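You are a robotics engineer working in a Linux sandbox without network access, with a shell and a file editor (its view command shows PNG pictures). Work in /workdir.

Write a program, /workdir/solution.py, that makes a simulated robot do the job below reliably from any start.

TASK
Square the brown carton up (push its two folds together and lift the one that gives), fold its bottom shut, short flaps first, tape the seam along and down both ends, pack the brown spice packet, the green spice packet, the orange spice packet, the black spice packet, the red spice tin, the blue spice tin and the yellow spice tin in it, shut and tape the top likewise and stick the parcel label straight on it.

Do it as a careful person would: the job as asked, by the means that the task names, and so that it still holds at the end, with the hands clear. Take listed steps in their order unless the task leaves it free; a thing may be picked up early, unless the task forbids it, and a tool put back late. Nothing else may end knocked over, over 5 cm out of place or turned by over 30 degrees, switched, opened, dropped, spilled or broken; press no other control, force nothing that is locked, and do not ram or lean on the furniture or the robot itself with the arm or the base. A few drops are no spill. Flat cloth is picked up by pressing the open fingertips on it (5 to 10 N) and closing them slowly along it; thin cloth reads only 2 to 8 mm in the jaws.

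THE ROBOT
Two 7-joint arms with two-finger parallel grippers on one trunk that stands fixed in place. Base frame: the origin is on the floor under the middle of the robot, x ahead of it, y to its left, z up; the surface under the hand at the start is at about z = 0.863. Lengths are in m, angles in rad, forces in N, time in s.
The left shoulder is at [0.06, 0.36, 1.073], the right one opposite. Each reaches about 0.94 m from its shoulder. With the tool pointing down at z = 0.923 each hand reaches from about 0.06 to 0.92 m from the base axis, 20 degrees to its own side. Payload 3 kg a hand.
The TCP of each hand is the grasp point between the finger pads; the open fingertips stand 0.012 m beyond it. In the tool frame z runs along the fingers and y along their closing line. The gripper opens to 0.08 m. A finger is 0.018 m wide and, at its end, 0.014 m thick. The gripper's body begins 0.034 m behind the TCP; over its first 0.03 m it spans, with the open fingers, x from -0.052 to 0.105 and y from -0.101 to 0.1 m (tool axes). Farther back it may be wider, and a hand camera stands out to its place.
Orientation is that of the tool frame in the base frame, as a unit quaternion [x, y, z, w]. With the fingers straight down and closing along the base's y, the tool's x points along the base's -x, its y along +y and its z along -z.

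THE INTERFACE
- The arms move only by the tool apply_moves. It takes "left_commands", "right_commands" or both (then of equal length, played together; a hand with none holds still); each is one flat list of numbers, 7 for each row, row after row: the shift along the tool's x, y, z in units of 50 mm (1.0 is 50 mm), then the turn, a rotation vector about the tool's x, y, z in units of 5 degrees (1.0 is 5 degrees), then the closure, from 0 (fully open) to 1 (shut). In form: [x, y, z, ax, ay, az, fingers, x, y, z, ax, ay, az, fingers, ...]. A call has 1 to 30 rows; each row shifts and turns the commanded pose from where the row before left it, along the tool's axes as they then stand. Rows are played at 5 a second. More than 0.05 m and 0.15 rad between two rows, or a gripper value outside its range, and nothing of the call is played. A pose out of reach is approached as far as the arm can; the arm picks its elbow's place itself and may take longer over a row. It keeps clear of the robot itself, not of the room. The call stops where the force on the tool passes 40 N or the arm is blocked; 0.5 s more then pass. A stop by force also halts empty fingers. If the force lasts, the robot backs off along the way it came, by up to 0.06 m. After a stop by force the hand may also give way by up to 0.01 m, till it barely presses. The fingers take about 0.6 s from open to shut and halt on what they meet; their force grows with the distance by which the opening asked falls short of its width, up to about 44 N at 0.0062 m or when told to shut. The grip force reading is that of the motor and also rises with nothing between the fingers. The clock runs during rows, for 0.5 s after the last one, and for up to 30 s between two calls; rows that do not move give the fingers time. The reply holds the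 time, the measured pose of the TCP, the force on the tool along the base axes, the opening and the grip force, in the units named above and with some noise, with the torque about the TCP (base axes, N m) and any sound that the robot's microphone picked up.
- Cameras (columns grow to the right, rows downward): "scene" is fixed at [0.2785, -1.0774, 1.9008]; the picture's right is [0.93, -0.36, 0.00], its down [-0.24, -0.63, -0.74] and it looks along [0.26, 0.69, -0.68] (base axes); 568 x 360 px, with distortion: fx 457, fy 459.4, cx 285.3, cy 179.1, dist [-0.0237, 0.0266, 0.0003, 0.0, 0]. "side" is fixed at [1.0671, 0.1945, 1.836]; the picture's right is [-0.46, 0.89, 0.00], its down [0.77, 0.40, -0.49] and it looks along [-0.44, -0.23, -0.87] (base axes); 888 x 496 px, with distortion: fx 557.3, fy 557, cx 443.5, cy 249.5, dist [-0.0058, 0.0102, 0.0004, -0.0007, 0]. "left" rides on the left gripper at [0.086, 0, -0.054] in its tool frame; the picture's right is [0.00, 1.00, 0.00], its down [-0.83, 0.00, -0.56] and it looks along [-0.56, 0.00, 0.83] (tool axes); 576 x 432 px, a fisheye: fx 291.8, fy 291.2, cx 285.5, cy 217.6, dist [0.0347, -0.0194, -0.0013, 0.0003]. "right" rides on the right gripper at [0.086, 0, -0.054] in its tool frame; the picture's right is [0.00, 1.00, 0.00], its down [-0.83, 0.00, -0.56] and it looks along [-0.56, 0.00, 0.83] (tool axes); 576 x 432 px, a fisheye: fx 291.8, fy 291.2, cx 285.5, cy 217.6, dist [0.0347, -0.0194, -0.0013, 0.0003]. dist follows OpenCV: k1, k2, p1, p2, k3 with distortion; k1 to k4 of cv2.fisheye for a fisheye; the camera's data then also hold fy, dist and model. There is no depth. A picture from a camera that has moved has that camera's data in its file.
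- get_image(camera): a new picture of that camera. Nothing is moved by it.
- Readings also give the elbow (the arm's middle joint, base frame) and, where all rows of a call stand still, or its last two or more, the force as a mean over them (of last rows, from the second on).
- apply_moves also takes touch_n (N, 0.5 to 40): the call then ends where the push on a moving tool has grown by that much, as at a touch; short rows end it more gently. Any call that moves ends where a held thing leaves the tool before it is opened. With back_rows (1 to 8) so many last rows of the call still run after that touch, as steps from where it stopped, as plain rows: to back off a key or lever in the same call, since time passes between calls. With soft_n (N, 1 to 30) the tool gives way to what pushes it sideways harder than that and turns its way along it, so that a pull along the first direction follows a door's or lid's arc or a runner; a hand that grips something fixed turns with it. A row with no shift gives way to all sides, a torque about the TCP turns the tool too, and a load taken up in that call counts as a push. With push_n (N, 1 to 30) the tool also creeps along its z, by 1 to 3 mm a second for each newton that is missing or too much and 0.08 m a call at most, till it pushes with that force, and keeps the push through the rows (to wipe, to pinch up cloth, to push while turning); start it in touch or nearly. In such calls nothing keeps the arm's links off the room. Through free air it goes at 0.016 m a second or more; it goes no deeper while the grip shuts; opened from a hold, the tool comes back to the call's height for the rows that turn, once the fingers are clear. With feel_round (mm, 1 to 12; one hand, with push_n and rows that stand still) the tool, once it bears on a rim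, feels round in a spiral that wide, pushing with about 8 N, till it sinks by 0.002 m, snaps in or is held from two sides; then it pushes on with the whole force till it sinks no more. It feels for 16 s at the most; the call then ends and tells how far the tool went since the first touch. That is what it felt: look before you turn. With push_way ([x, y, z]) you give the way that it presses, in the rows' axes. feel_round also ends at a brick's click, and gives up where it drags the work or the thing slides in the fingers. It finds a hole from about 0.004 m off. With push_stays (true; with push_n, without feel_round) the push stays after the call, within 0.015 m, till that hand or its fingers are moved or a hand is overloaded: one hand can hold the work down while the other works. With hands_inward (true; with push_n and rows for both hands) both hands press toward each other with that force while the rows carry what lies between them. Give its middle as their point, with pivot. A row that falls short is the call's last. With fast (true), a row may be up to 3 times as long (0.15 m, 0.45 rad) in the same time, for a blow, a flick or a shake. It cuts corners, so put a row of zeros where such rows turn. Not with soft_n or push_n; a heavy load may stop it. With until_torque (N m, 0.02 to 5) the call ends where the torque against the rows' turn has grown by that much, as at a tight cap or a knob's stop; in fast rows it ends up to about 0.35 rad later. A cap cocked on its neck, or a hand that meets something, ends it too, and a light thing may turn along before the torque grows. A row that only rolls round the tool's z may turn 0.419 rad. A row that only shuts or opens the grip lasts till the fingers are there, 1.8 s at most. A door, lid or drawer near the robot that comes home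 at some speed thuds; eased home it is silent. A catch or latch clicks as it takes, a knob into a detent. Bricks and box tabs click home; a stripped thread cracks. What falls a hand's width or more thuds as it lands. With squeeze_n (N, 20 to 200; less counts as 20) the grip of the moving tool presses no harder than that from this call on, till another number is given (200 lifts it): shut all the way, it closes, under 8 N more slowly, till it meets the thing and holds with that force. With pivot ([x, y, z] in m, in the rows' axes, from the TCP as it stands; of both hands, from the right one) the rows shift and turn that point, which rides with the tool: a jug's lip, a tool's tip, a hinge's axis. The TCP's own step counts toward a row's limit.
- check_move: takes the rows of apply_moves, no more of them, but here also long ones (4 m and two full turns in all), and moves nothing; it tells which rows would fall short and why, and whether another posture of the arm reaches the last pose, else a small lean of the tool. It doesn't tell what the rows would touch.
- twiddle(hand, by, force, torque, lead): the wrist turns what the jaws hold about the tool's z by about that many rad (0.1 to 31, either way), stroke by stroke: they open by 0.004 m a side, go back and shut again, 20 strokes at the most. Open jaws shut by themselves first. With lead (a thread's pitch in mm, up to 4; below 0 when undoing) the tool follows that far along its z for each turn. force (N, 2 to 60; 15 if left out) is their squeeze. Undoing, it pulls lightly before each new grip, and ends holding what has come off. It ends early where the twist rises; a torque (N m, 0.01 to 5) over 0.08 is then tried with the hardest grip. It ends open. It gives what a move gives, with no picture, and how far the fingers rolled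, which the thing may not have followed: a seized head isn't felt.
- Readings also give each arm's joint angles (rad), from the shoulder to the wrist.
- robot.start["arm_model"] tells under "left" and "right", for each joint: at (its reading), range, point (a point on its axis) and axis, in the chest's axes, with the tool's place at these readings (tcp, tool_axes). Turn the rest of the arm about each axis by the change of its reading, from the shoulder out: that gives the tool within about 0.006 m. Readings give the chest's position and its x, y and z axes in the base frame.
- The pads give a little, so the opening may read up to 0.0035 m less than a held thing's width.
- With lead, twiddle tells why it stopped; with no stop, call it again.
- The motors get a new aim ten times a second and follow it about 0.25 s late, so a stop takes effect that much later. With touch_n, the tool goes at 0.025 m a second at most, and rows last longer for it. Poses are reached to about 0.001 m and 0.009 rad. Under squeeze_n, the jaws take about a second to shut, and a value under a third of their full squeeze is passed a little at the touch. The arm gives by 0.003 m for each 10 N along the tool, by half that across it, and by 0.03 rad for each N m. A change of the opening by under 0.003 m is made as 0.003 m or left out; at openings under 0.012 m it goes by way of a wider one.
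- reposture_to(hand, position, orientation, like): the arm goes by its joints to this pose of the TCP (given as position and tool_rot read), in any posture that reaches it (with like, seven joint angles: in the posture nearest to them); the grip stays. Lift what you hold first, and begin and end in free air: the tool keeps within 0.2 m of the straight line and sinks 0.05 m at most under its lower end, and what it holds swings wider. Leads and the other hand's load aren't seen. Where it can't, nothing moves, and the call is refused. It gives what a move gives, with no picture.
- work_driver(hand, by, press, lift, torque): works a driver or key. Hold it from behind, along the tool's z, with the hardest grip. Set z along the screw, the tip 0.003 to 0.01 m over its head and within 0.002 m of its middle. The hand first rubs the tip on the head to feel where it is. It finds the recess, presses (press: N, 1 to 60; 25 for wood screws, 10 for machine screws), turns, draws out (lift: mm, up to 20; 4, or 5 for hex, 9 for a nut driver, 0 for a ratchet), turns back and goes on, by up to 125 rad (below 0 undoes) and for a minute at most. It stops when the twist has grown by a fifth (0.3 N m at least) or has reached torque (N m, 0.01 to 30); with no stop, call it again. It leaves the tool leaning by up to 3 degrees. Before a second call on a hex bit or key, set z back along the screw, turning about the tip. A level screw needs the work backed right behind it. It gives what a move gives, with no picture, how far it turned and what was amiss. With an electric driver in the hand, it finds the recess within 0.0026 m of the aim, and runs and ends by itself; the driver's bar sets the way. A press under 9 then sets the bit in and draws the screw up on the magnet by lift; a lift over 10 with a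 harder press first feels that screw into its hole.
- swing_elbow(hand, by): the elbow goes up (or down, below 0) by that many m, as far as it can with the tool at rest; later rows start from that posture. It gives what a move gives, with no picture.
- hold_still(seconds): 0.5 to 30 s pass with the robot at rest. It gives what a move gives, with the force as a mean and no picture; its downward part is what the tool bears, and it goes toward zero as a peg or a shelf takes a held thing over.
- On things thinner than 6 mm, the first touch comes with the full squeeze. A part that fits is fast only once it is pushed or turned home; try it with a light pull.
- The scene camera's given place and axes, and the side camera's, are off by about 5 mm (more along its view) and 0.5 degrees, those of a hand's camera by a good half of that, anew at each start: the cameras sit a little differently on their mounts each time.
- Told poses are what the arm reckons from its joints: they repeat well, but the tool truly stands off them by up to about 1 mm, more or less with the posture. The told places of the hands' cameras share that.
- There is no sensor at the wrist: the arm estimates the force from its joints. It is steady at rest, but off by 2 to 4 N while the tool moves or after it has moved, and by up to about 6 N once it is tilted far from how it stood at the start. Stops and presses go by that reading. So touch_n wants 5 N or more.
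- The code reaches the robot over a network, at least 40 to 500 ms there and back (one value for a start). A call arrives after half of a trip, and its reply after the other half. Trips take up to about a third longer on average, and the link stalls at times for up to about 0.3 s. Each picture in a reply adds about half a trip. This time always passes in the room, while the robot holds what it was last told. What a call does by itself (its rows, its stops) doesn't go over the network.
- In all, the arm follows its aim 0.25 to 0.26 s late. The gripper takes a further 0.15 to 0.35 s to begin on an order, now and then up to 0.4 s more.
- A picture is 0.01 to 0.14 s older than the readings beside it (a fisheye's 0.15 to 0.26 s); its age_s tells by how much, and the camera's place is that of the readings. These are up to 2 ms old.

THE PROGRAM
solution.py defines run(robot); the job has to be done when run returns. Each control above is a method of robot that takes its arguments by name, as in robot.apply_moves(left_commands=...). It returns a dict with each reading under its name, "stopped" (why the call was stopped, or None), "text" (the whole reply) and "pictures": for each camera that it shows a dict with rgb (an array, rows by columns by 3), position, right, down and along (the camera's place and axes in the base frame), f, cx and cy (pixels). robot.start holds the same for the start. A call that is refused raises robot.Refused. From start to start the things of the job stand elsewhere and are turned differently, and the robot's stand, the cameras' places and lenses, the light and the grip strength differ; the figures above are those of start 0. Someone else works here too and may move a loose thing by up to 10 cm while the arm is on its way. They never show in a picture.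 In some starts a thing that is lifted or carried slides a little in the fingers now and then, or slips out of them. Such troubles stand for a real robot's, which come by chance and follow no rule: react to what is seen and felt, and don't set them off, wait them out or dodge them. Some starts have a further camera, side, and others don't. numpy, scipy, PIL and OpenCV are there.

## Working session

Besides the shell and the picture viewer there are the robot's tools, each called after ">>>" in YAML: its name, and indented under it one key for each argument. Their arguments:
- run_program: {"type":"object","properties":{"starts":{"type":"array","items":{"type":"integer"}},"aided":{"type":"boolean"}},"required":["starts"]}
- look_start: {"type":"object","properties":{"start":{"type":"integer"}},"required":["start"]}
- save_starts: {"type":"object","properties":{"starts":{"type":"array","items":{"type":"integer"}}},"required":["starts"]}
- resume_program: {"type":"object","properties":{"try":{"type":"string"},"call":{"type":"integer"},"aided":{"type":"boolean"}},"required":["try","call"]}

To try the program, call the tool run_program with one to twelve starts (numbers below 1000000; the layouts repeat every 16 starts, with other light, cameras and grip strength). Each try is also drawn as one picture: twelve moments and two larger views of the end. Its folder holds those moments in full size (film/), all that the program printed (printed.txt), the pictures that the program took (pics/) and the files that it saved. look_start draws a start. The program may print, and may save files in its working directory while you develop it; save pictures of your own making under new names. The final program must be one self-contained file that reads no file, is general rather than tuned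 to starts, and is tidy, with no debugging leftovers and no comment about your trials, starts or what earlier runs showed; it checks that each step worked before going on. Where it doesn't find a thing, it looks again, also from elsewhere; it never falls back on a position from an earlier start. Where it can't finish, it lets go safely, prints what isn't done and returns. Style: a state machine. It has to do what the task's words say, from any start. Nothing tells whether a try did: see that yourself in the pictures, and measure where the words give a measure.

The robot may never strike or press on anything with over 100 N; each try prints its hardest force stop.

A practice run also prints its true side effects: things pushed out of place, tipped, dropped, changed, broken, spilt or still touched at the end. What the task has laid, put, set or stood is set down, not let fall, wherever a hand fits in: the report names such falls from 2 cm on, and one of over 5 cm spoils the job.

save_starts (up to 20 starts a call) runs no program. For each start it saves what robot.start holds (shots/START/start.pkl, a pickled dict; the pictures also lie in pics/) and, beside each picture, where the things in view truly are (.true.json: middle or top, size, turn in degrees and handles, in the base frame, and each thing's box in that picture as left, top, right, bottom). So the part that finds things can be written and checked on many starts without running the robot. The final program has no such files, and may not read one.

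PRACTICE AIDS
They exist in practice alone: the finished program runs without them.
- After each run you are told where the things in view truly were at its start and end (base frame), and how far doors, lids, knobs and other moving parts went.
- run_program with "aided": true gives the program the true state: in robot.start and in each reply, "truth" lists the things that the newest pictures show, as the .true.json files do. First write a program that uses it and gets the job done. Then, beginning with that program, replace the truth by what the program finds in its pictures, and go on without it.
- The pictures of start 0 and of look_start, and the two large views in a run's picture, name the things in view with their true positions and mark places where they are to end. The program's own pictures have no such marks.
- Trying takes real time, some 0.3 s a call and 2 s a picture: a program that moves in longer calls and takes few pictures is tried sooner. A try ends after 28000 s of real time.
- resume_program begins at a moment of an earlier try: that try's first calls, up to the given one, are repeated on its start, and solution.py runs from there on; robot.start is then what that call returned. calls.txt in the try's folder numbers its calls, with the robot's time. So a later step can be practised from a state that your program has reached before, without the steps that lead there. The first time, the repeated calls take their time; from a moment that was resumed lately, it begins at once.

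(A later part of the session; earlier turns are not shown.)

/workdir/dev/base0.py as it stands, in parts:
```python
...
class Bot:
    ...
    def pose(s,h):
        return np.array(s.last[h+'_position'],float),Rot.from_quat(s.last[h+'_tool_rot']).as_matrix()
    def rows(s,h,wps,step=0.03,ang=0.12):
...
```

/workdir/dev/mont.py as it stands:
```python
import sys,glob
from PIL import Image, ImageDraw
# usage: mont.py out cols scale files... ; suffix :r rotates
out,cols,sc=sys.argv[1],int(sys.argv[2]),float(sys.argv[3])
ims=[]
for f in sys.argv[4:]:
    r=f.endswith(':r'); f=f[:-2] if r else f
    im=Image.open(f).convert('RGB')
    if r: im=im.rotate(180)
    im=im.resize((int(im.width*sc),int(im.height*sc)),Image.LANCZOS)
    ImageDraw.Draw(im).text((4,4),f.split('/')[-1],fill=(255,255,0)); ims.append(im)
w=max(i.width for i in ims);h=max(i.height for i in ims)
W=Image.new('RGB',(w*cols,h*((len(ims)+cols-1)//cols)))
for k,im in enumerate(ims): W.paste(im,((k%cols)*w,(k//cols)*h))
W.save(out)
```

View /workdir/v/a.png

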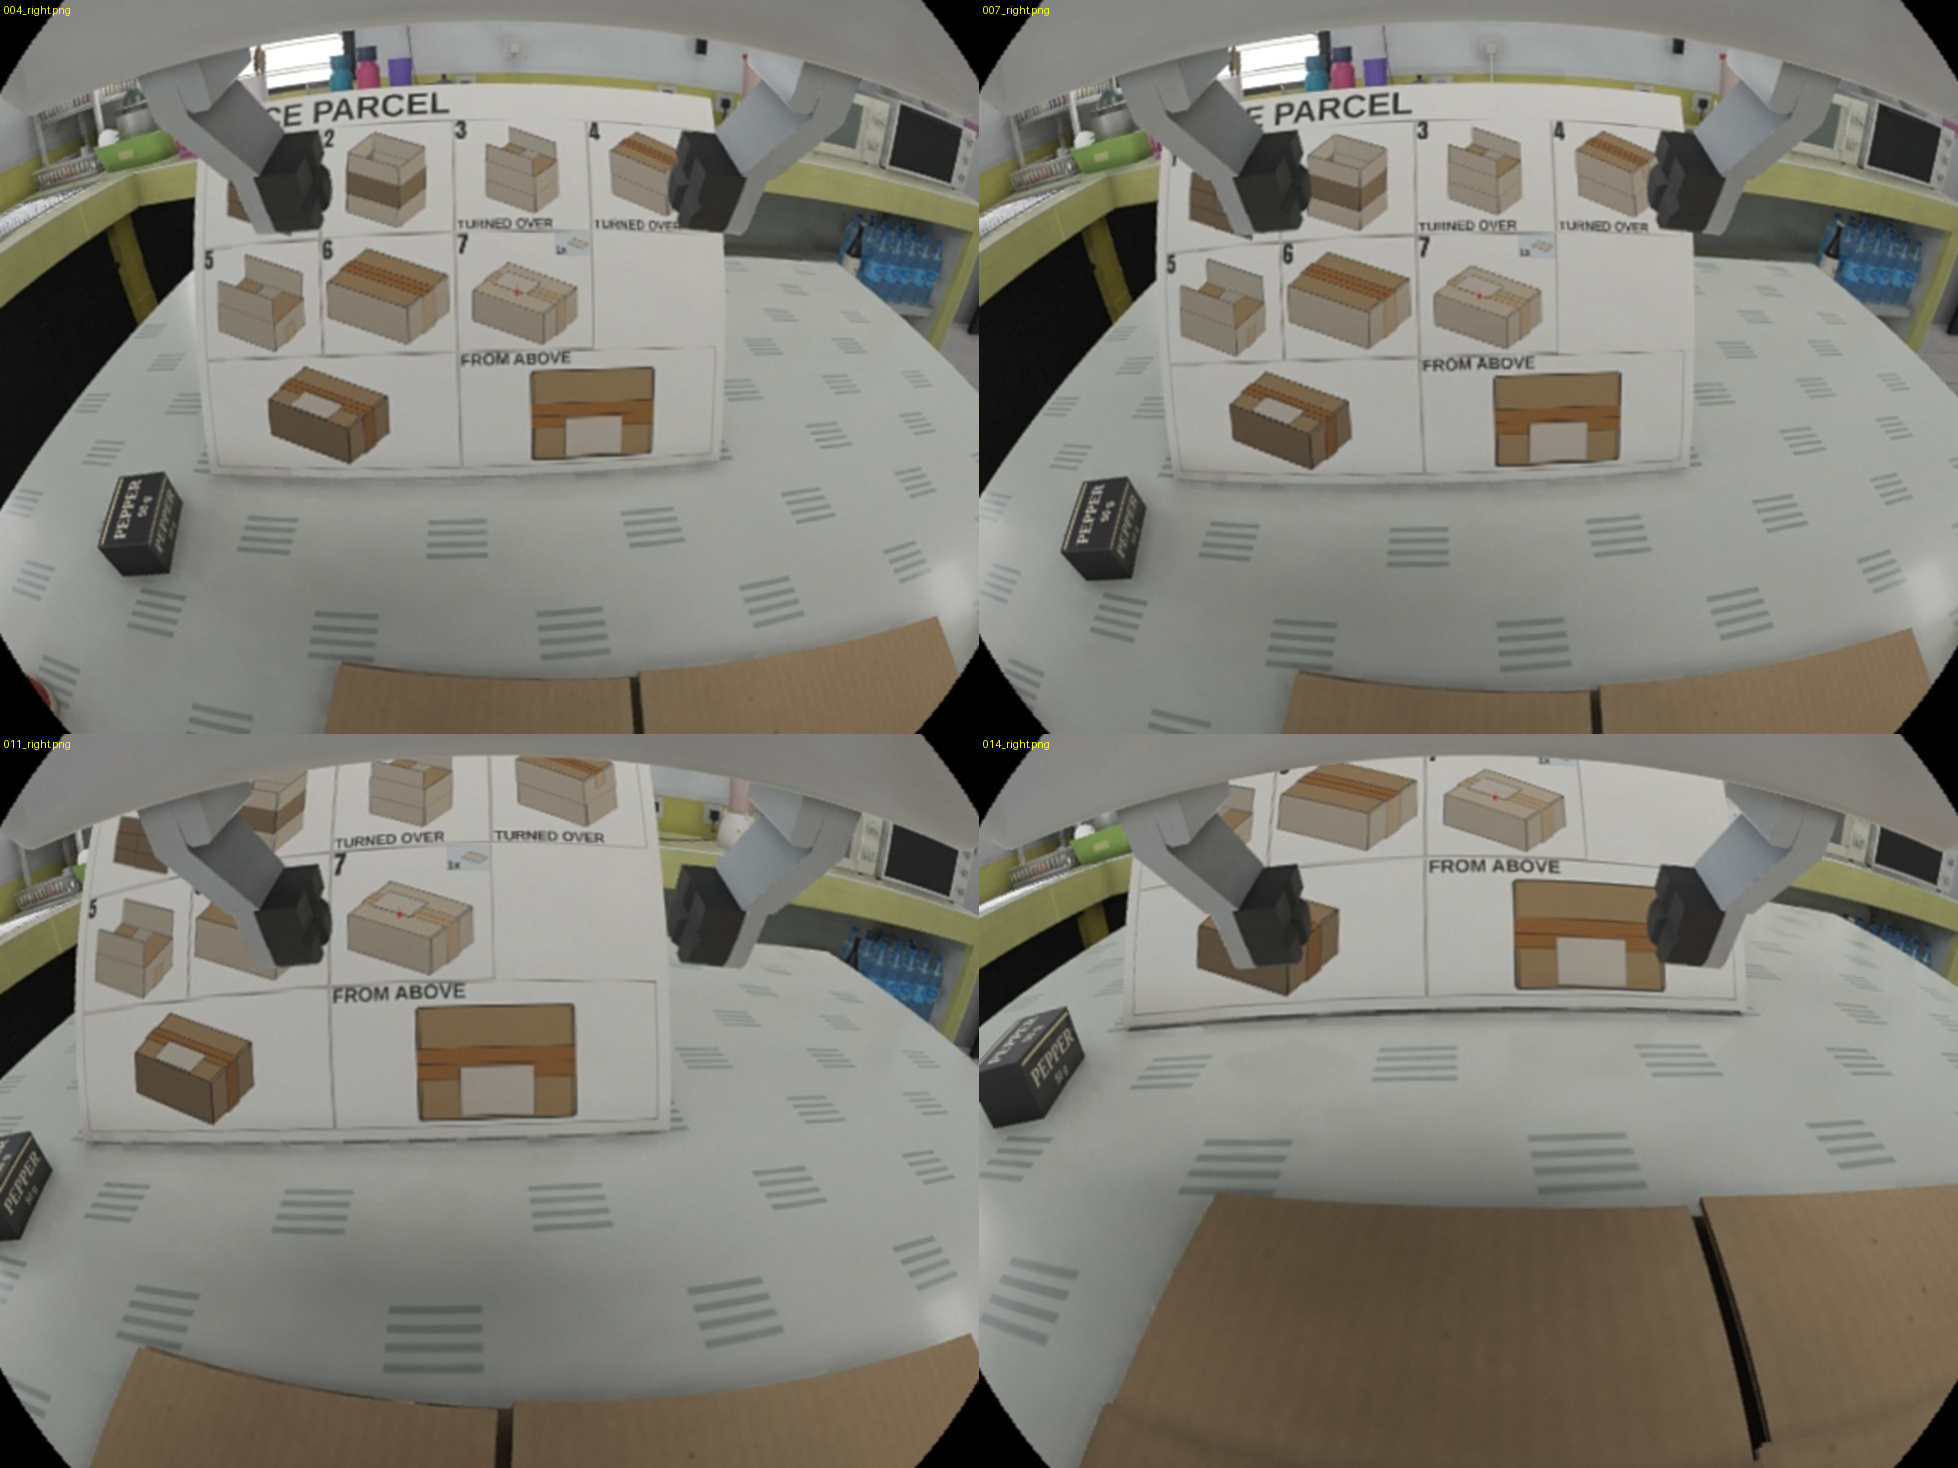

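View /workdir/v/b.png

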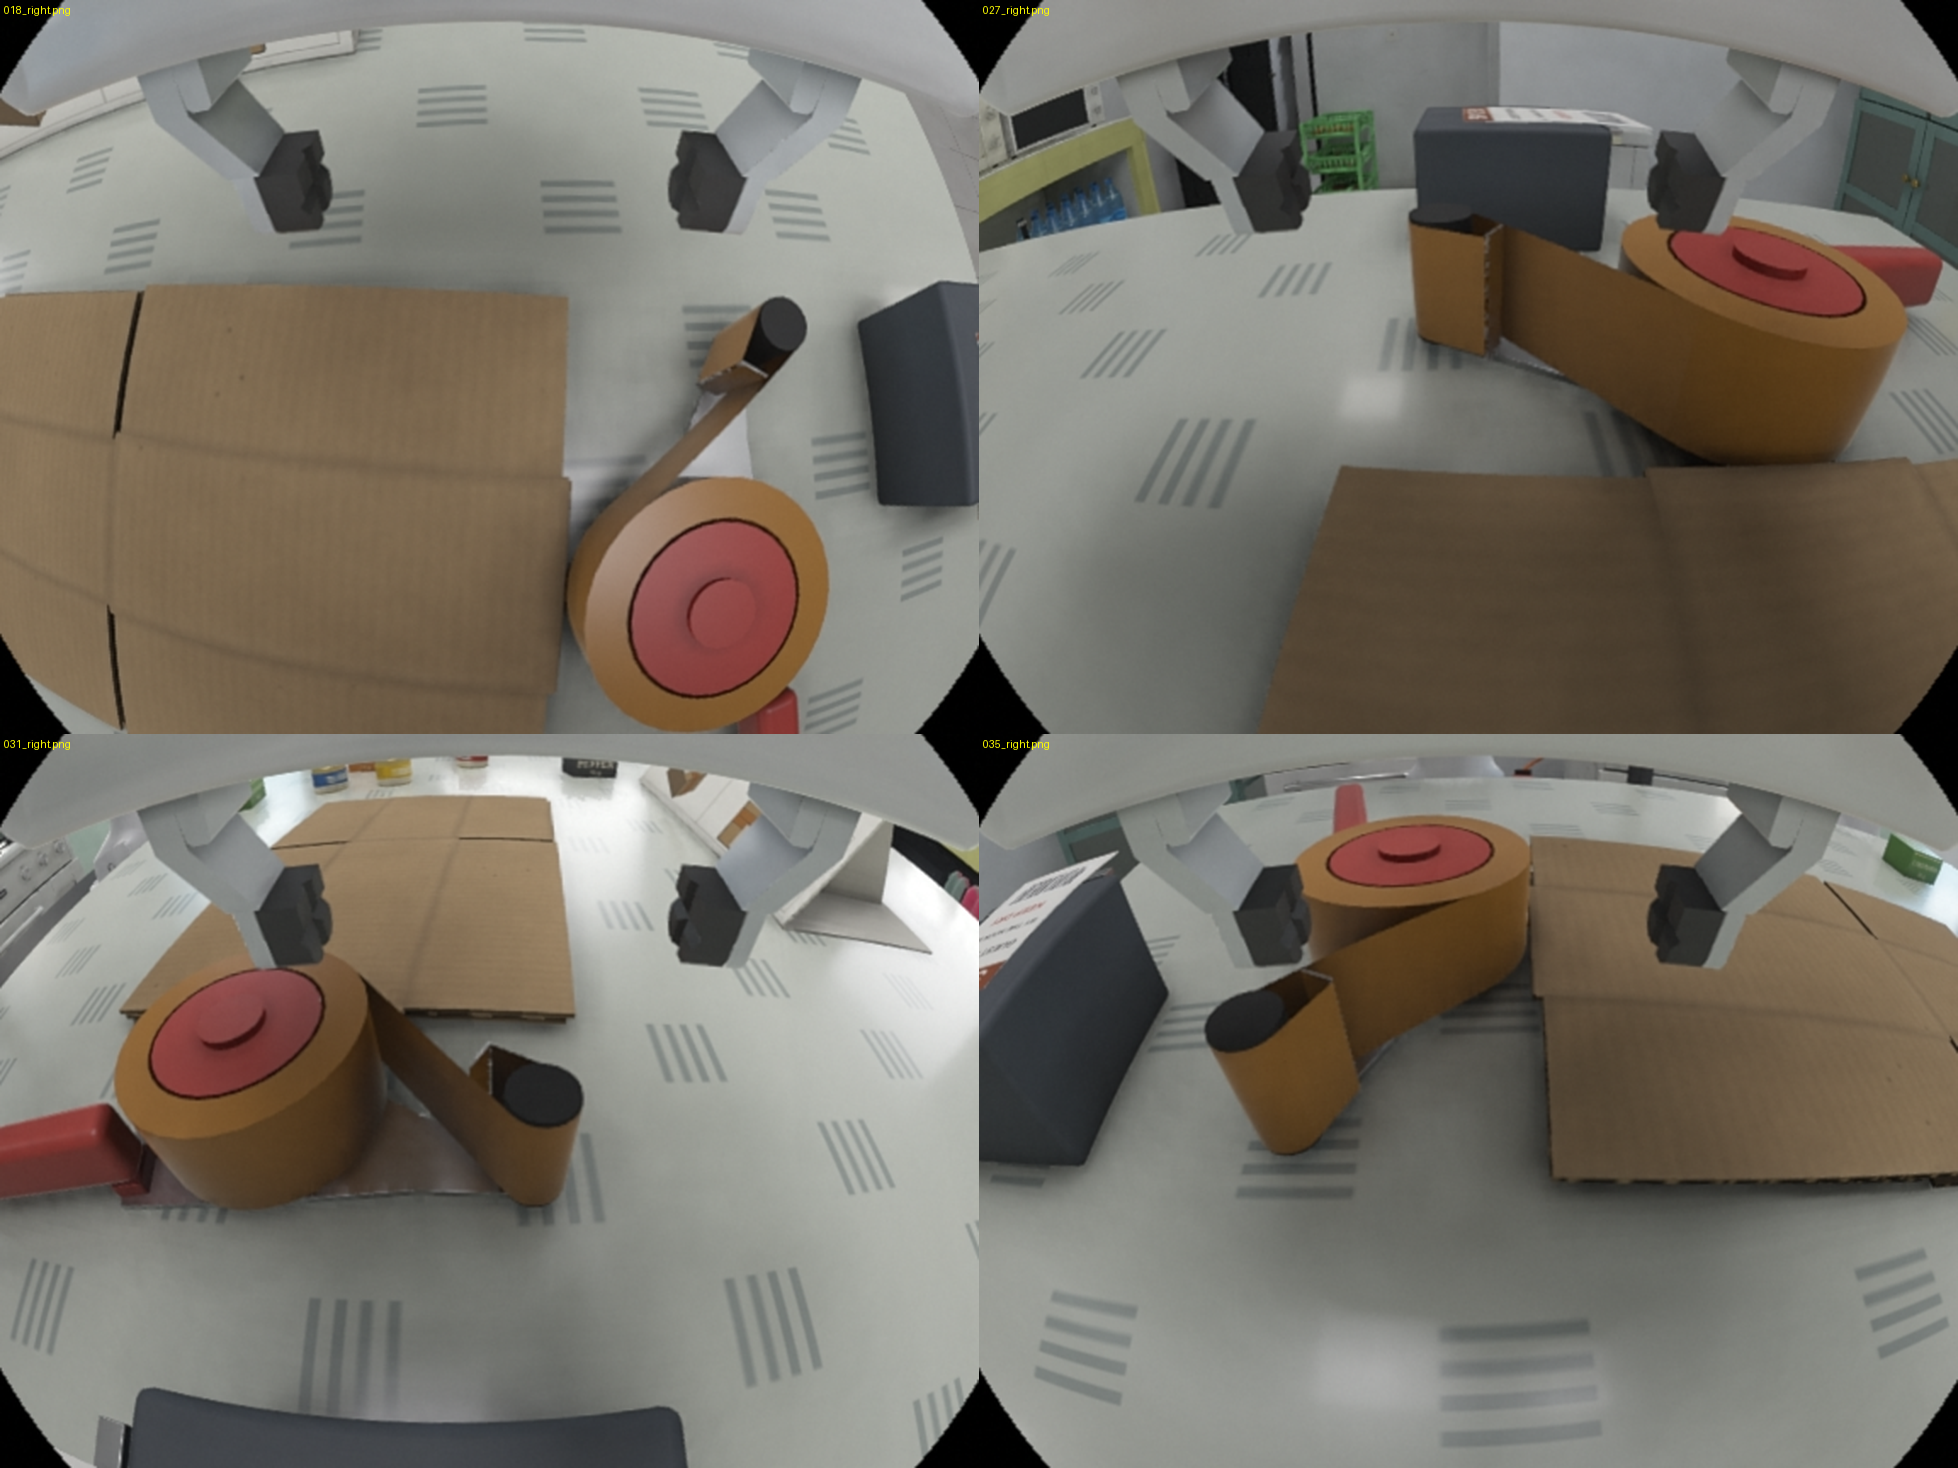

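```bash
cd /workdir; cat > dev/cam.py <<'E'
import json, numpy as np, cv2
from PIL import Image
def load(f):
    f=f[:-4] if f.endswith('.png') else f
    d=json.load(open(f+'.json')); d['rgb']=np.array(Image.open(f+'.png').convert('RGB')); return d
def project(c,P):
    P=np.asarray(P,float); d=P-np.array(c['position'])
    x,y,z=d@np.array(c['right']),d@np.array(c['down']),d@np.array(c['along'])
    k=c['dist']
    if c['model']=='fisheye':
        r=np.hypot(x,y); th=np.arctan2(r,z); t2=th*th
        s=th*(1+t2*(k[0]+t2*(k[1]+t2*(k[2]+t2*k[3]))))/np.maximum(r,1e-9); u,v=x*s,y*s; ok=th<1.12
    else:
        ok=z>0.02; z=np.maximum(z,0.02); a,b=x/z,y/z; r2=a*a+b*b; ok&=r2<1.5
        s=1+r2*(k[0]+r2*(k[1]+r2*k[4])); u=a*s+2*k[2]*a*b+k[3]*(r2+2*a*a); v=b*s+k[2]*(r2+2*b*b)+2*k[3]*a*b
    return np.stack([np.where(ok,u*c['f']+c['cx'],-99),np.where(ok,v*c['fy']+c['cy'],-99)],-1)
def ray(c,uv):
    p=np.array(uv,float).reshape(-1,1,2); K=np.array([[c['f'],0,c['cx']],[0,c['fy'],c['cy']],[0,0,1]])
    q=(cv2.fisheye.undistortPoints(p,K,np.array(c['dist'],float)) if c['model']=='fisheye' else cv2.undistortPoints(p,K,np.array(c['dist'],float))).reshape(-1,2)
    d=q[:,:1]*np.array(c['right'])+q[:,1:]*np.array(c['down'])+np.array(c['along']); return d/np.linalg.norm(d,axis=1,keepdims=True)
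def plane(c,o,a,b,na,nb,res):
    "image with rows along a, columns along b, from origin o"
    i,j=np.mgrid[0:na,0:nb]; P=np.array(o)+i[...,None]*res*np.array(a)+j[...,None]*res*np.array(b)
    m=project(c,P).astype(np.float32); return cv2.remap(c['rgb'],m[...,0],m[...,1],cv2.INTER_CUBIC)
def top(c,z,x0,x1,y0,y1,res,grid=None):
    im=plane(c,[x1,y1,z],[-1,0,0],[0,-1,0],int(round((x1-x0)/res)),int(round((y1-y0)/res)),res).copy()
    if grid:
        o=im.copy()
        for x in np.arange(np.ceil(x0/grid),x1/grid)*grid:
            r=int(round((x1-x)/res)); cv2.line(o,(0,r),(im.shape[1],r),(0,255,255),1); cv2.putText(im,'%.2f'%x,(0,r-2),0,0.35,(255,0,0)); cv2.putText(o,'%.2f'%x,(0,r-2),0,0.35,(255,0,0))
        for y in np.arange(np.ceil(y0/grid),y1/grid)*grid:
            r=int(round((y1-y)/res)); cv2.line(o,(r,0),(r,im.shape[0]),(0,255,255),1); cv2.putText(im,'%.2f'%y,(r+1,10),0,0.35,(255,0,0)); cv2.putText(o,'%.2f'%y,(r+1,10),0,0.35,(255,0,0))
        im=cv2.addWeighted(im,0.7,o,0.3,0)
    return im
def save(f,ims,cols):
    h=max(i.shape[0] for i in ims); w=max(i.shape[1] for i in ims); W=np.zeros((h*((len(ims)+cols-1)//cols),w*cols,3),np.uint8)
    for k,i in enumerate(ims): W[(k//cols)*h:(k//cols)*h+i.shape[0],(k%cols)*w:(k%cols)*w+i.shape[1]]=i if i.ndim==3 else i[...,None]
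    Image.fromarray(W).save(f)
E
cd dev; python3 - <<'E'
from cam import *
ims=[]
for s in range(16):
    a=top(load(f'../shots/{s}/pics/000_scene'),0.87,0.2,1.15,-0.75,0.6,0.0028,0.1); b=top(load(f'../shots/{s}/pics/000_side'),0.87,0.2,1.15,-0.75,0.6,0.0028,0.1)
    use=b if s in(0,4,8,11,15,13,9) else a
    cv2.putText(use,str(s),(40,40),0,1,(255,255,0),2); ims.append(use)
save('../v/a.png',ims,4)
P='../runs/003_start13/pics/'
ims=[top(load(P+'020_right'),0.917,0.43,0.8,-0.47,-0.27,0.0004,0.02),top(load(P+'018_right'),0.917,0.58,0.8,-0.43,-0.29,0.00025,0.02),top(load('../runs/002_start13/pics/014_right'),0.917,0.58,0.8,-0.43,-0.29,0.00025,0.02)]
save('../v/b.png',ims,3)
E
```

```text
(no output)
```

View /workdir/v/a.png

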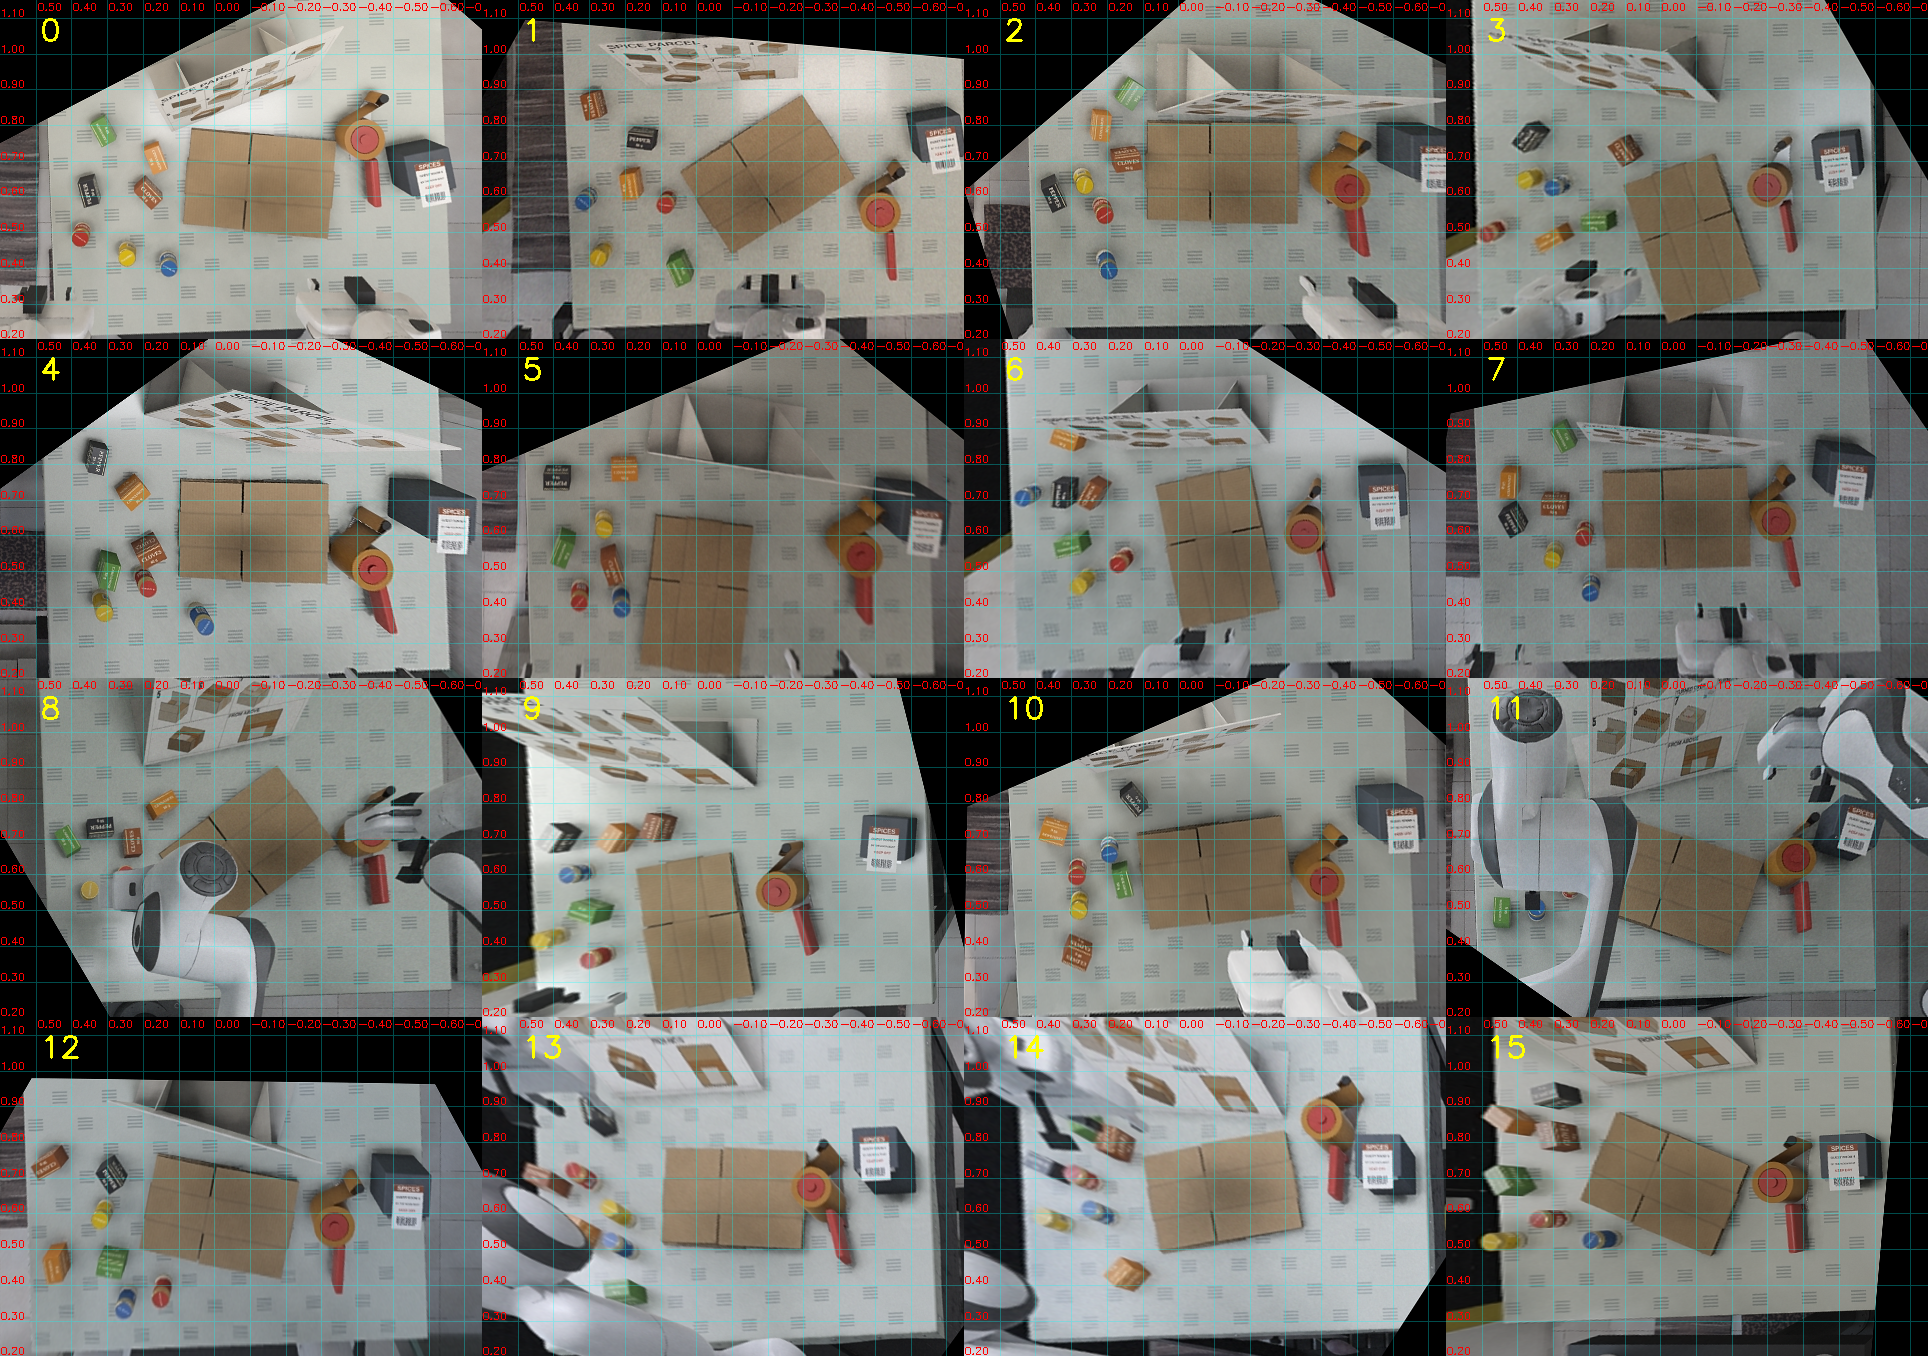

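View /workdir/v/b.png

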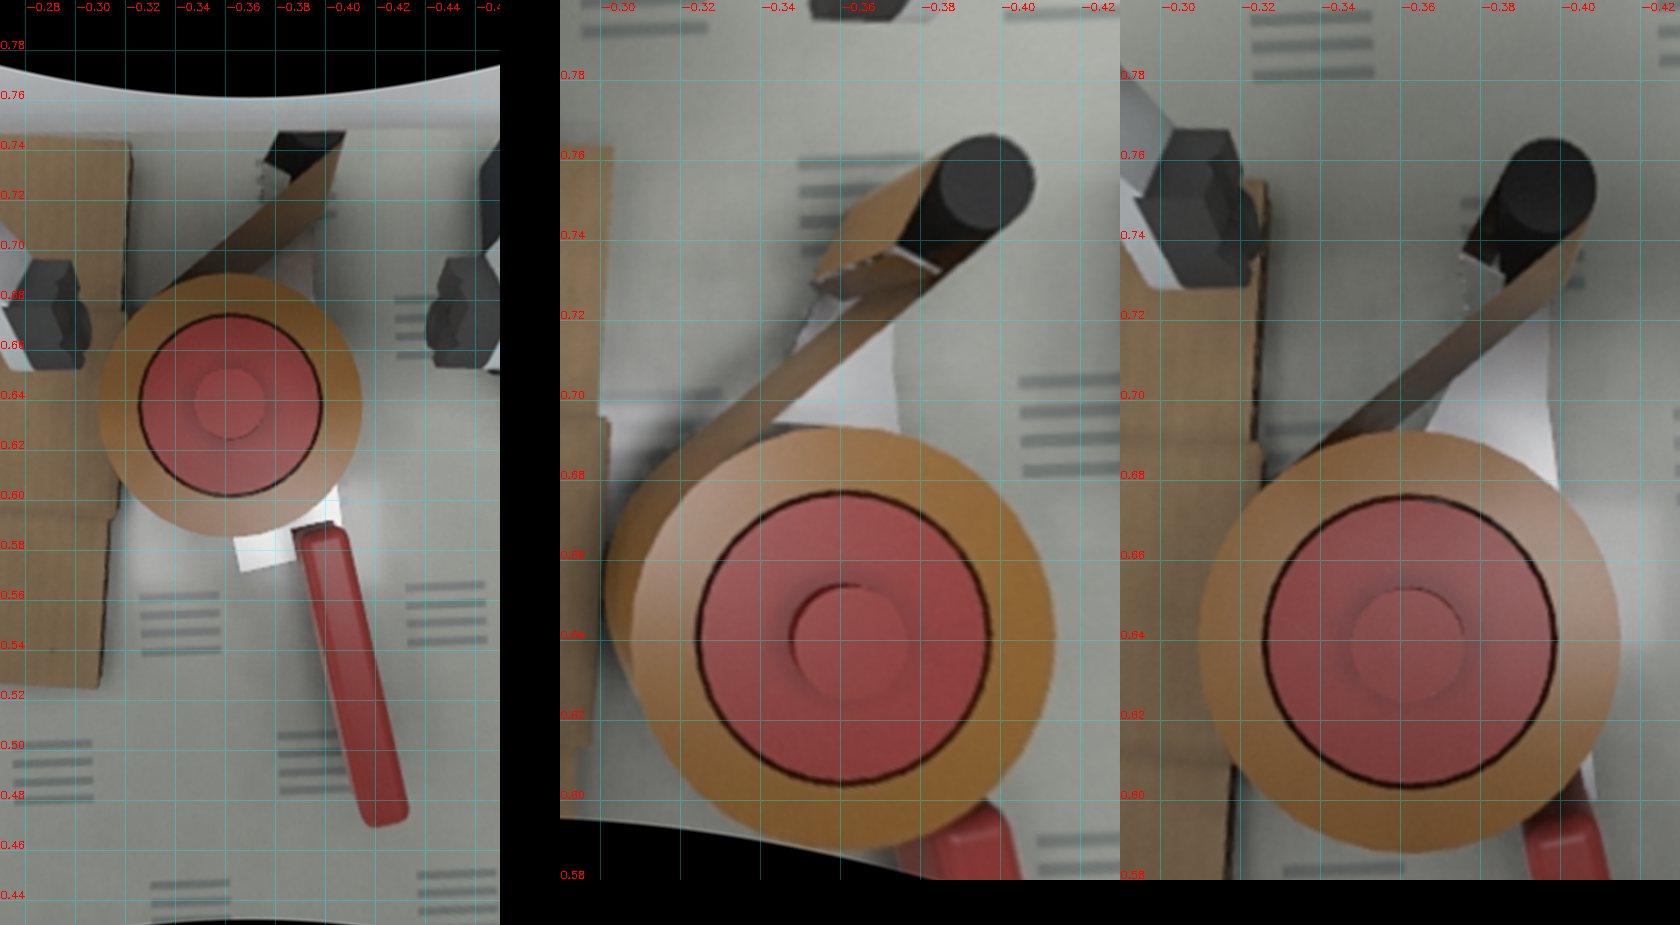

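```bash
cd /workdir
cat > dev/a_motion.py <<'E'
import math
import numpy as np
import cv2
from scipy.spatial.transform import Rotation

X, Y, Z = np.eye(3)
HANDS = ("left", "right")


def unit(v):
    v = np.asarray(v, float)
    return v / np.linalg.norm(v)


def turn(axis, deg):
    return Rotation.from_rotvec(unit(axis) * math.radians(deg)).as_matrix()


def tool(along, camera):
    """Tool axes with the fingers pointing along `along` and the camera on the side `camera`."""
    z = unit(along)
    x = unit(np.asarray(camera, float) - z * np.dot(camera, z))
    return np.column_stack([x, np.cross(z, x), z])


def down(yaw=0.0, pitch=0.0):
    return turn(Z, yaw) @ turn(Y, -pitch) @ tool(-Z, -X)


class Arms:
    def __init__(self, robot):
        self.robot = robot
        self.last = robot.start
        self.grip = {h: float(np.clip(1 - self.last[h + "_opening"] / 0.08, 0, 1)) for h in HANDS}

    def pose(self, hand):
        return np.array(self.last[hand + "_position"], float), Rotation.from_quat(self.last[hand + "_tool_rot"]).as_matrix()

    def force(self, hand):
        return np.array(self.last[hand + "_ft_force"], float)

    def rows(self, paths, speed, spin):
        at = {h: self.pose(h) for h in paths}
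        rows = {h: [] for h in paths}
        for k in range(len(next(iter(paths.values())))):
            legs = {}
            for h, path in paths.items():
                p, R = at[h]
                q, Q = path[k][:2]
                q, Q = (p if q is None else np.asarray(q, float)), (R if Q is None else Q)
                if len(path[k]) > 2:
                    self.grip[h] = float(np.clip(1 - path[k][2] / 0.08, 0, 1))
                legs[h] = (q - p, Rotation.from_matrix(R.T @ Q).as_rotvec())
                at[h] = (q, Q, R)
            n = max(1, *(math.ceil(max(np.linalg.norm(d) * 5 / speed, np.linalg.norm(w) * 5 / spin) - 1e-6) for d, w in legs.values()))
            for h, (d, w) in legs.items():
                R, step = at[h][2], Rotation.from_rotvec(w / n).as_matrix()
                for _ in range(n):
                    rows[h].append([*(R.T @ d / n / 0.05), *(np.degrees(w / n) / 5), self.grip[h]])
                    R = R @ step
                at[h] = at[h][:2]
        return rows

    def move(self, speed=0.15, spin=0.65, **kw):
        paths = {h: kw.pop(h) for h in HANDS if h in kw}
        rows = self.rows(paths, speed, spin)
        n = len(next(iter(rows.values())))
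        for i in range(0, n, 30):
            self.last = self.robot.apply_moves(**{h + "_commands": [float(x) for r in rows[h][i:i + 30] for x in r] for h in rows}, **kw)
            if self.last["stopped"]:
                break
        return self.last

    def go(self, hand, p=None, R=None, opening=None, **kw):
        return self.move(**{hand: [(p, R) if opening is None else (p, R, opening)]}, **kw)
E
cat > dev/z_dev.py <<'E'

# ---------------- dev harness ----------------
import pickle, json, time, os
STD=('t:','left_','right_','chest','left joints allow','right joints allow')
def f3(v,n=3): return '('+','.join('%.*f'%(n,x) for x in v)+')'
class Log:
    def __init__(s,robot):
        s._r=robot; s.start=robot.start; s.Refused=robot.Refused; s.n=0; s.truth={}; s.take(robot.start); s.quiet=False
    def take(s,r):
        s.now=r.get('truth',[]) or []
        for t in s.now: s.truth[t['name']]=t
    def brief(s):
        o=[]
        for t in s.now:
            n=t['name'].replace('brown carton','').strip()
            if 'now' in t: o.append('%s=%.0f'%(''.join(w[0] for w in n.split()),t['now']))
            elif n=='': o.append('C%s y%.0f t%.0f'%(f3(t['centre']),t['yaw'],t['tilt']))
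        return ' '.join(sorted(o))
    def __getattr__(s,name):
        fn=getattr(s._r,name)
        def call(**kw):
            s.n+=1
            try: r=fn(**kw)
            except s._r.Refused as e:
                print('#%d %s REFUSED %s'%(s.n,name,e)); raise
            if 'truth' in r: s.take(r)
            extra=[l for l in r['text'].split('\n') if not l.startswith(STD) and l!='taken']
            if name=='get_image':
                if not s.quiet: print('#%d img %s %s'%(s.n,kw['camera'],s.brief()))
                return r
            hs=[h for h in HANDS if h+'_commands' in kw or kw.get('hand')==h] or list(HANDS)
            o='#%d %s t%.0f'%(s.n,'' if name=='apply_moves' else name,r.get('t',0))
            if 'left_position' in r:
                for h in hs: o+=' %s%s F%s o%.4f'%(h[0].upper(),f3(r[h+'_position'],4),f3(r[h+'_ft_force'],1),r[h+'_opening'])
            if not s.quiet or r.get('stopped'): print(o,s.brief(),'STOP:'+str(r['stopped']) if r.get('stopped') else '',' | '.join(extra)[:400],flush=True)
            return r
        return call
E
cat > dev/mk.sh <<'E'
#!/bin/bash
# build dev solution: parts + harness + experiment from stdin
cd /workdir; cat dev/[a-y]_*.py dev/z_dev.py - > solution.py; python3 -m py_compile solution.py
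E
chmod +x dev/mk.sh
dev/mk.sh <<'E'
def run(robot):
    r=Log(robot); a=Arms(r); T=0.863
    c=r.truth['brown carton']; yaw=c['yaw']; e=turn(Z,yaw)@X; f=np.cross(Z,e)
    C=np.array(c['centre']); C[2]=T
    Lf=C-0.12*e; Hn=C+0.12*e; Rf=C+0.29*e
    # look at each other's hand first
    a.move(left=[([0.55,0.12,1.10],down(0),0.05)],right=[([0.55,-0.16,1.08],down(90,45),0.05)])
    r.get_image(camera='right')
    a.move(left=[([0.55,0.12,1.10],down(-90))]); r.get_image(camera='right')
    RL=tool(-Z,e); RR=tool(-Z,-e)
    a.move(left=[(Lf-0.03*e+0.10*Z,RL)],right=[(Rf+0.03*e+0.10*Z,RR)])
    r.get_image(camera='scene')
    a.move(left=[(Lf-0.03*e+0.03*Z,RL)],right=[(Rf+0.03*e+0.03*Z,RR)])
    a.go('left',Lf-0.03*e+0.0*Z,touch_n=6,speed=0.02)
    a.go('left'); a.go('left')
    a.go('right',Rf+0.03*e+0.0*Z,touch_n=6,speed=0.02)
    a.move(left=[(Lf-0.012*e+0.0135*Z,RL)],right=[(Rf+0.014*e+0.0145*Z,RR)],speed=0.03)
    for k in range(7):
        a.go('right',Rf+(0.012-0.002*k)*e+0.0145*Z,RR,speed=0.02); print(a.force('left'))
        if abs(a.force('right')@e)>12: break
    r.get_image(camera='right'); r.get_image(camera='left');r.get_image(camera='scene')
E
```

```text
(no output)
```

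>>> run_program:
  starts: [12]
  aided: true

```text
start 12: the program ran to its end; ended at 28 s after 22 calls; force stops 0; side effects: parcel is still touched; parcel right is still touched; parcel back is still touched; parcel left is still touched; picture: runs/004_start12/film.png
truly, at the start (base frame, m): brown carton middle [0.602, 0.064, 0.865], turned -101.0 degrees; spice packet middle [0.744, 0.444, 0.882], turned 120.0 degrees; brown carton inside top [0.558, 0.072, 0.951], turned -101.0 degrees; spice packet middle [0.47, 0.273, 0.882], turned -100.0 degrees; spice packet middle [0.468, 0.425, 0.882], turned 10.0 degrees; spice packet middle [0.712, 0.275, 0.882], turned -146.0 degrees; spice tin middle [0.392, 0.135, 0.882], turned -170.0 degrees; spice tin middle [0.362, 0.234, 0.882], turned -122.0 degrees; spice tin middle [0.604, 0.298, 0.882], turned -111.0 degrees; parcel label middle [0.671, -0.505, 0.938], turned -93.0 degrees; brown carton back top flap middle [0.663, -0.12, 0.875], turned to 0.0 degrees (shut 90.0, open 0.0); brown carton back wall middle [0.571, -0.103, 0.875], turned to 178.0 degrees (shut 90.0, open 0.0); brown carton right top flap middle [0.653, -0.154, 0.868], turned to -0.0 degrees (shut 90.0, open 0.0); brown carton front top flap middle [0.694, 0.047, 0.865], turned to 0.0 degrees (shut 90.0, open 0.0); brown carton back bottom flap middle [0.479, -0.086, 0.875], turned to 0.0 degrees (shut 90.0, open 0.0); brown carton left top flap middle [0.697, 0.082, 0.872], turned to 0.0 degrees (shut 90.0, open 0.0)
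truly, at the end (base frame, m): brown carton middle [0.604, 0.072, 0.865], turned -101.0 degrees; spice packet middle [0.744, 0.444, 0.882], turned 120.0 degrees; brown carton inside top [0.56, 0.08, 0.952], turned -101.0 degrees; spice packet middle [0.47, 0.273, 0.882], turned -100.0 degrees; spice packet middle [0.468, 0.425, 0.882], turned 10.0 degrees; spice packet middle [0.712, 0.275, 0.882], turned -146.0 degrees; spice tin middle [0.392, 0.135, 0.882], turned -170.0 degrees; spice tin middle [0.362, 0.234, 0.882], turned -122.0 degrees; spice tin middle [0.604, 0.298, 0.882], turned -111.0 degrees; parcel label middle [0.671, -0.505, 0.938], turned -93.0 degrees; brown carton left wall middle [0.61, 0.106, 0.872], turned to 2.0 degrees (shut 90.0, open 0.0); red tape gun middle [0.564, -0.337, 0.892], turned -4.0 degrees; brown carton back wall middle [0.572, -0.095, 0.874], turned to 178.0 degrees (shut 90.0, open 0.0); brown carton left top flap middle [0.699, 0.089, 0.872], turned to 0.0 degrees (shut 90.0, open 0.0); brown carton left bottom flap middle [0.522, 0.123, 0.872], turned to 0.0 degrees (shut 90.0, open 0.0); brown carton right top flap middle [0.654, -0.147, 0.867], turned to -0.0 degrees (shut 90.0, open 0.0)
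truly, parts that move: brown carton back top flap turns from 90 (shut) to 0 (open) degrees: 0 at the start, 0 to 0 on the way, 0 at the end; brown carton back wall turns from 90 (shut) to 0 (open) degrees: 178 at the start, 178 to 178 on the way, 178 at the end; brown carton right top flap turns from 90 (shut) to 0 (open) degrees: -0 at the start, -0 to -0 on the way, -0 at the end; brown carton front top flap turns from 90 (shut) to 0 (open) degrees: 0 at the start, 0 to 0 on the way, 0 at the end; brown carton back bottom flap turns from 90 (shut) to 0 (open) degrees: 0 at the start, 0 to 0 on the way, 0 at the end; brown carton left top flap turns from 90 (shut) to 0 (open) degrees: 0 at the start, 0 to 0 on the way, 0 at the end; brown carton left bottom flap turns from 90 (shut) to 0 (open) degrees: 0 at the start, 0 to 0 on the way, 0 at the end; brown carton left wall turns from 90 (shut) to 0 (open) degrees: 2 at the start, 2 to 2 on the way, 2 at the end
L(0.6305,0.2116,0.8755) F(-0.7,-0.3,-0.4) o0.0500 C(0.602,0.064,0.865) y-101 t0 lbf=0 ltf=0 lw=2 rbf=-0 rtf=-0 STOP:stopped in row 7 (left hand): the force on the tool changed by as much as was asked; the commanded pose now lies on the row's line, as far along as the tool got stopped in row 7 (left hand): the force on the tool changed by as much as was asked; the commanded pose now lies on the row's line, as far along as the tool got
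#9  t18 L(0.6305,0.2116,0.8755) F(-0.7,-0.4,-0.4) o0.0500 C(0.602,0.064,0.865) y-101 t0 lbf=0 ltf=0 lw=2 rbf=-0 rtf=-0  
#10  t19 L(0.6305,0.2116,0.8755) F(-0.7,-0.5,-0.3) o0.0500 C(0.602,0.064,0.865) y-101 t0 lbf=0 ltf=0 lw=2 rbf=-0 rtf=-0  
#11  t21 R(0.5410,-0.2494,0.8817) F(-1.6,1.5,2.1) o0.0500 C(0.602,0.064,0.865) y-101 t0 lbf=0 ltf=0 lw=2 rbf=-0 rtf=-0 STOP:stopped in row 5 (right hand): the force on the tool changed by as much as was asked; the commanded pose now lies on the row's line, as far along as the tool got stopped in row 5 (right hand): the force on the tool changed by as much as was asked; the commanded pose now lies on the row's line, as far along as the tool got
#12  t22 L(0.6272,0.1932,0.8760) F(-0.4,-0.8,-0.7) o0.0500 R(0.5440,-0.2355,0.8778) F(-0.3,1.9,-0.2) o0.0500 C(0.602,0.064,0.865) y-101 t0 bw=178 lbf=0 ltf=0 lw=2 rbf=-0  
#13  t23 R(0.5438,-0.2326,0.8772) F(0.6,1.7,-0.8) o0.0500 C(0.602,0.064,0.865) y-101 t0 bw=178 lbf=0 ltf=0 lw=2 rbf=-0  
[-0.5 -0.5 -0.8]
#14  t24 R(0.5450,-0.2301,0.8770) F(0.4,1.5,-1.2) o0.0500 C(0.602,0.064,0.865) y-101 t0 bw=178 lbf=0 ltf=0 lw=2 rbf=-0  
[-0.5 -0.5 -0.8]
#15  t25 R(0.5449,-0.2284,0.8778) F(-0.5,0.8,-1.0) o0.0500 C(0.603,0.065,0.865) y-101 t0 bw=178 lbf=0 ltf=0 lw=2 rbf=-0  
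[-0.6 -0.5 -0.9]
#16  t25 R(0.5459,-0.2273,0.8778) F(-0.5,1.2,-0.1) o0.0500 C(0.603,0.066,0.865) y-101 t0 bw=178 lbf=0 ltf=0 lw=2 rbf=-0  
[-0.4  0.4 -0.7]
#17  t26 R(0.5459,-0.2255,0.8773) F(-1.4,-3.1,-0.4) o0.0500 C(0.603,0.068,0.865) y-101 t0 bw=178 lbf=0 ltf=0 lw=2 rbf=-0  
[ 0.   2.6 -0.6]
#18  t27 R(0.5460,-0.2235,0.8774) F(-2.0,-6.8,-1.0) o0.0500 C(0.604,0.070,0.865) y-101 t0 bw=178 lbf=0 ltf=0 lw=2 rbf=-0  
[ 0.4  5.2 -0.2]
#19  t28 R(0.5463,-0.2216,0.8772) F(-2.6,-10.0,-0.7) o0.0500 C(0.604,0.071,0.865) y-101 t0 bw=178 lbf=0 ltf=0 lw=2 rbf=-0  
[ 1.6  8.  -0.4]
#20 img right C(0.604,0.071,0.865) y-101 t0 bw=178 lbf=0 ltf=0 lw=2 rtf=-0
#21 img left C(0.604,0.072,0.865) y-101 t0 bw=178 lbf=0 ltf=0 lw=2 rtf=-0
#22 img scene C(0.604,0.072,0.865) y-101 t0 bw=178 lbf=0 ltf=0 lw=2 rtf=-0
```

```bash
cd /workdir; head -9 runs/004_start12/printed.txt | cut -c1-330; P=runs/004_start12/pics; L=($(ls $P/*_right.png)); M=($(ls $P/*_left.png));  python3 dev/mont.py v/a.png 2 1.4 ${L[1]}:r ${L[2]}:r ${L[3]}:r ${M[1]}:r
```

```text
#1  t3 L(0.5496,0.1201,1.1001) F(-0.9,-1.2,-1.3) o0.0500 R(0.5501,-0.1596,1.0805) F(-0.5,-0.4,-1.6) o0.0500 C(0.602,0.064,0.865) y-101 t0 bbf=0 btf=0 bw=178 lbf=0 lw=2 rtf=-0  
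#2 img right C(0.602,0.064,0.865) y-101 t0 bbf=0 bw=178 lbf=0 lw=2 rbf=-0 rtf=-0
#3  t7 L(0.5504,0.1198,1.1004) F(-1.8,-1.5,-1.1) o0.0500 C(0.602,0.064,0.865) y-101 t0 bbf=0 bw=178 lbf=0 lw=2 rbf=-0 rtf=-0  
#4 img right C(0.602,0.064,0.865) y-101 t0 bbf=0 bw=178 lbf=0 lw=2 rbf=-0 rtf=-0
#5  t15 L(0.6310,0.2109,0.9620) F(-0.6,-0.9,-1.5) o0.0500 R(0.5410,-0.2505,0.9631) F(-0.2,0.3,-0.7) o0.0500 C(0.602,0.064,0.865) y-101 t0 bw=178 lbf=0 ltf=0 lw=2 rbf=-0  
#6 img scene C(0.602,0.064,0.865) y-101 t0 bw=178 lbf=0 ltf=0 lw=2 rbf=-0
#7  t16 L(0.6300,0.2117,0.8932) F(-0.4,-2.0,-0.5) o0.0500 R(0.5402,-0.2504,0.8929) F(0.5,1.2,-1.2) o0.0500 C(0.602,0.064,0.865) y-101 t0 lbf=0 ltf=0 lw=2 rbf=-0 rtf=-0  
#8  t18 L(0.6305,0.2116,0.8755) F(-0.7,-0.3,-0.4) o0.0500 C(0.602,0.064,0.865) y-101 t0 lbf=0 ltf=0 lw=2 rbf=-0 rtf=-0 STOP:stopped in row 7 (left hand): the force on the tool changed by as much as was asked; the commanded pose now lies on the row's line, as far along as the tool got stopped in row 7 (left hand): the force on th
#9  t18 L(0.6305,0.2116,0.8755) F(-0.7,-0.4,-0.4) o0.0500 C(0.602,0.064,0.865) y-101 t0 lbf=0 ltf=0 lw=2 rbf=-0 rtf=-0  
```

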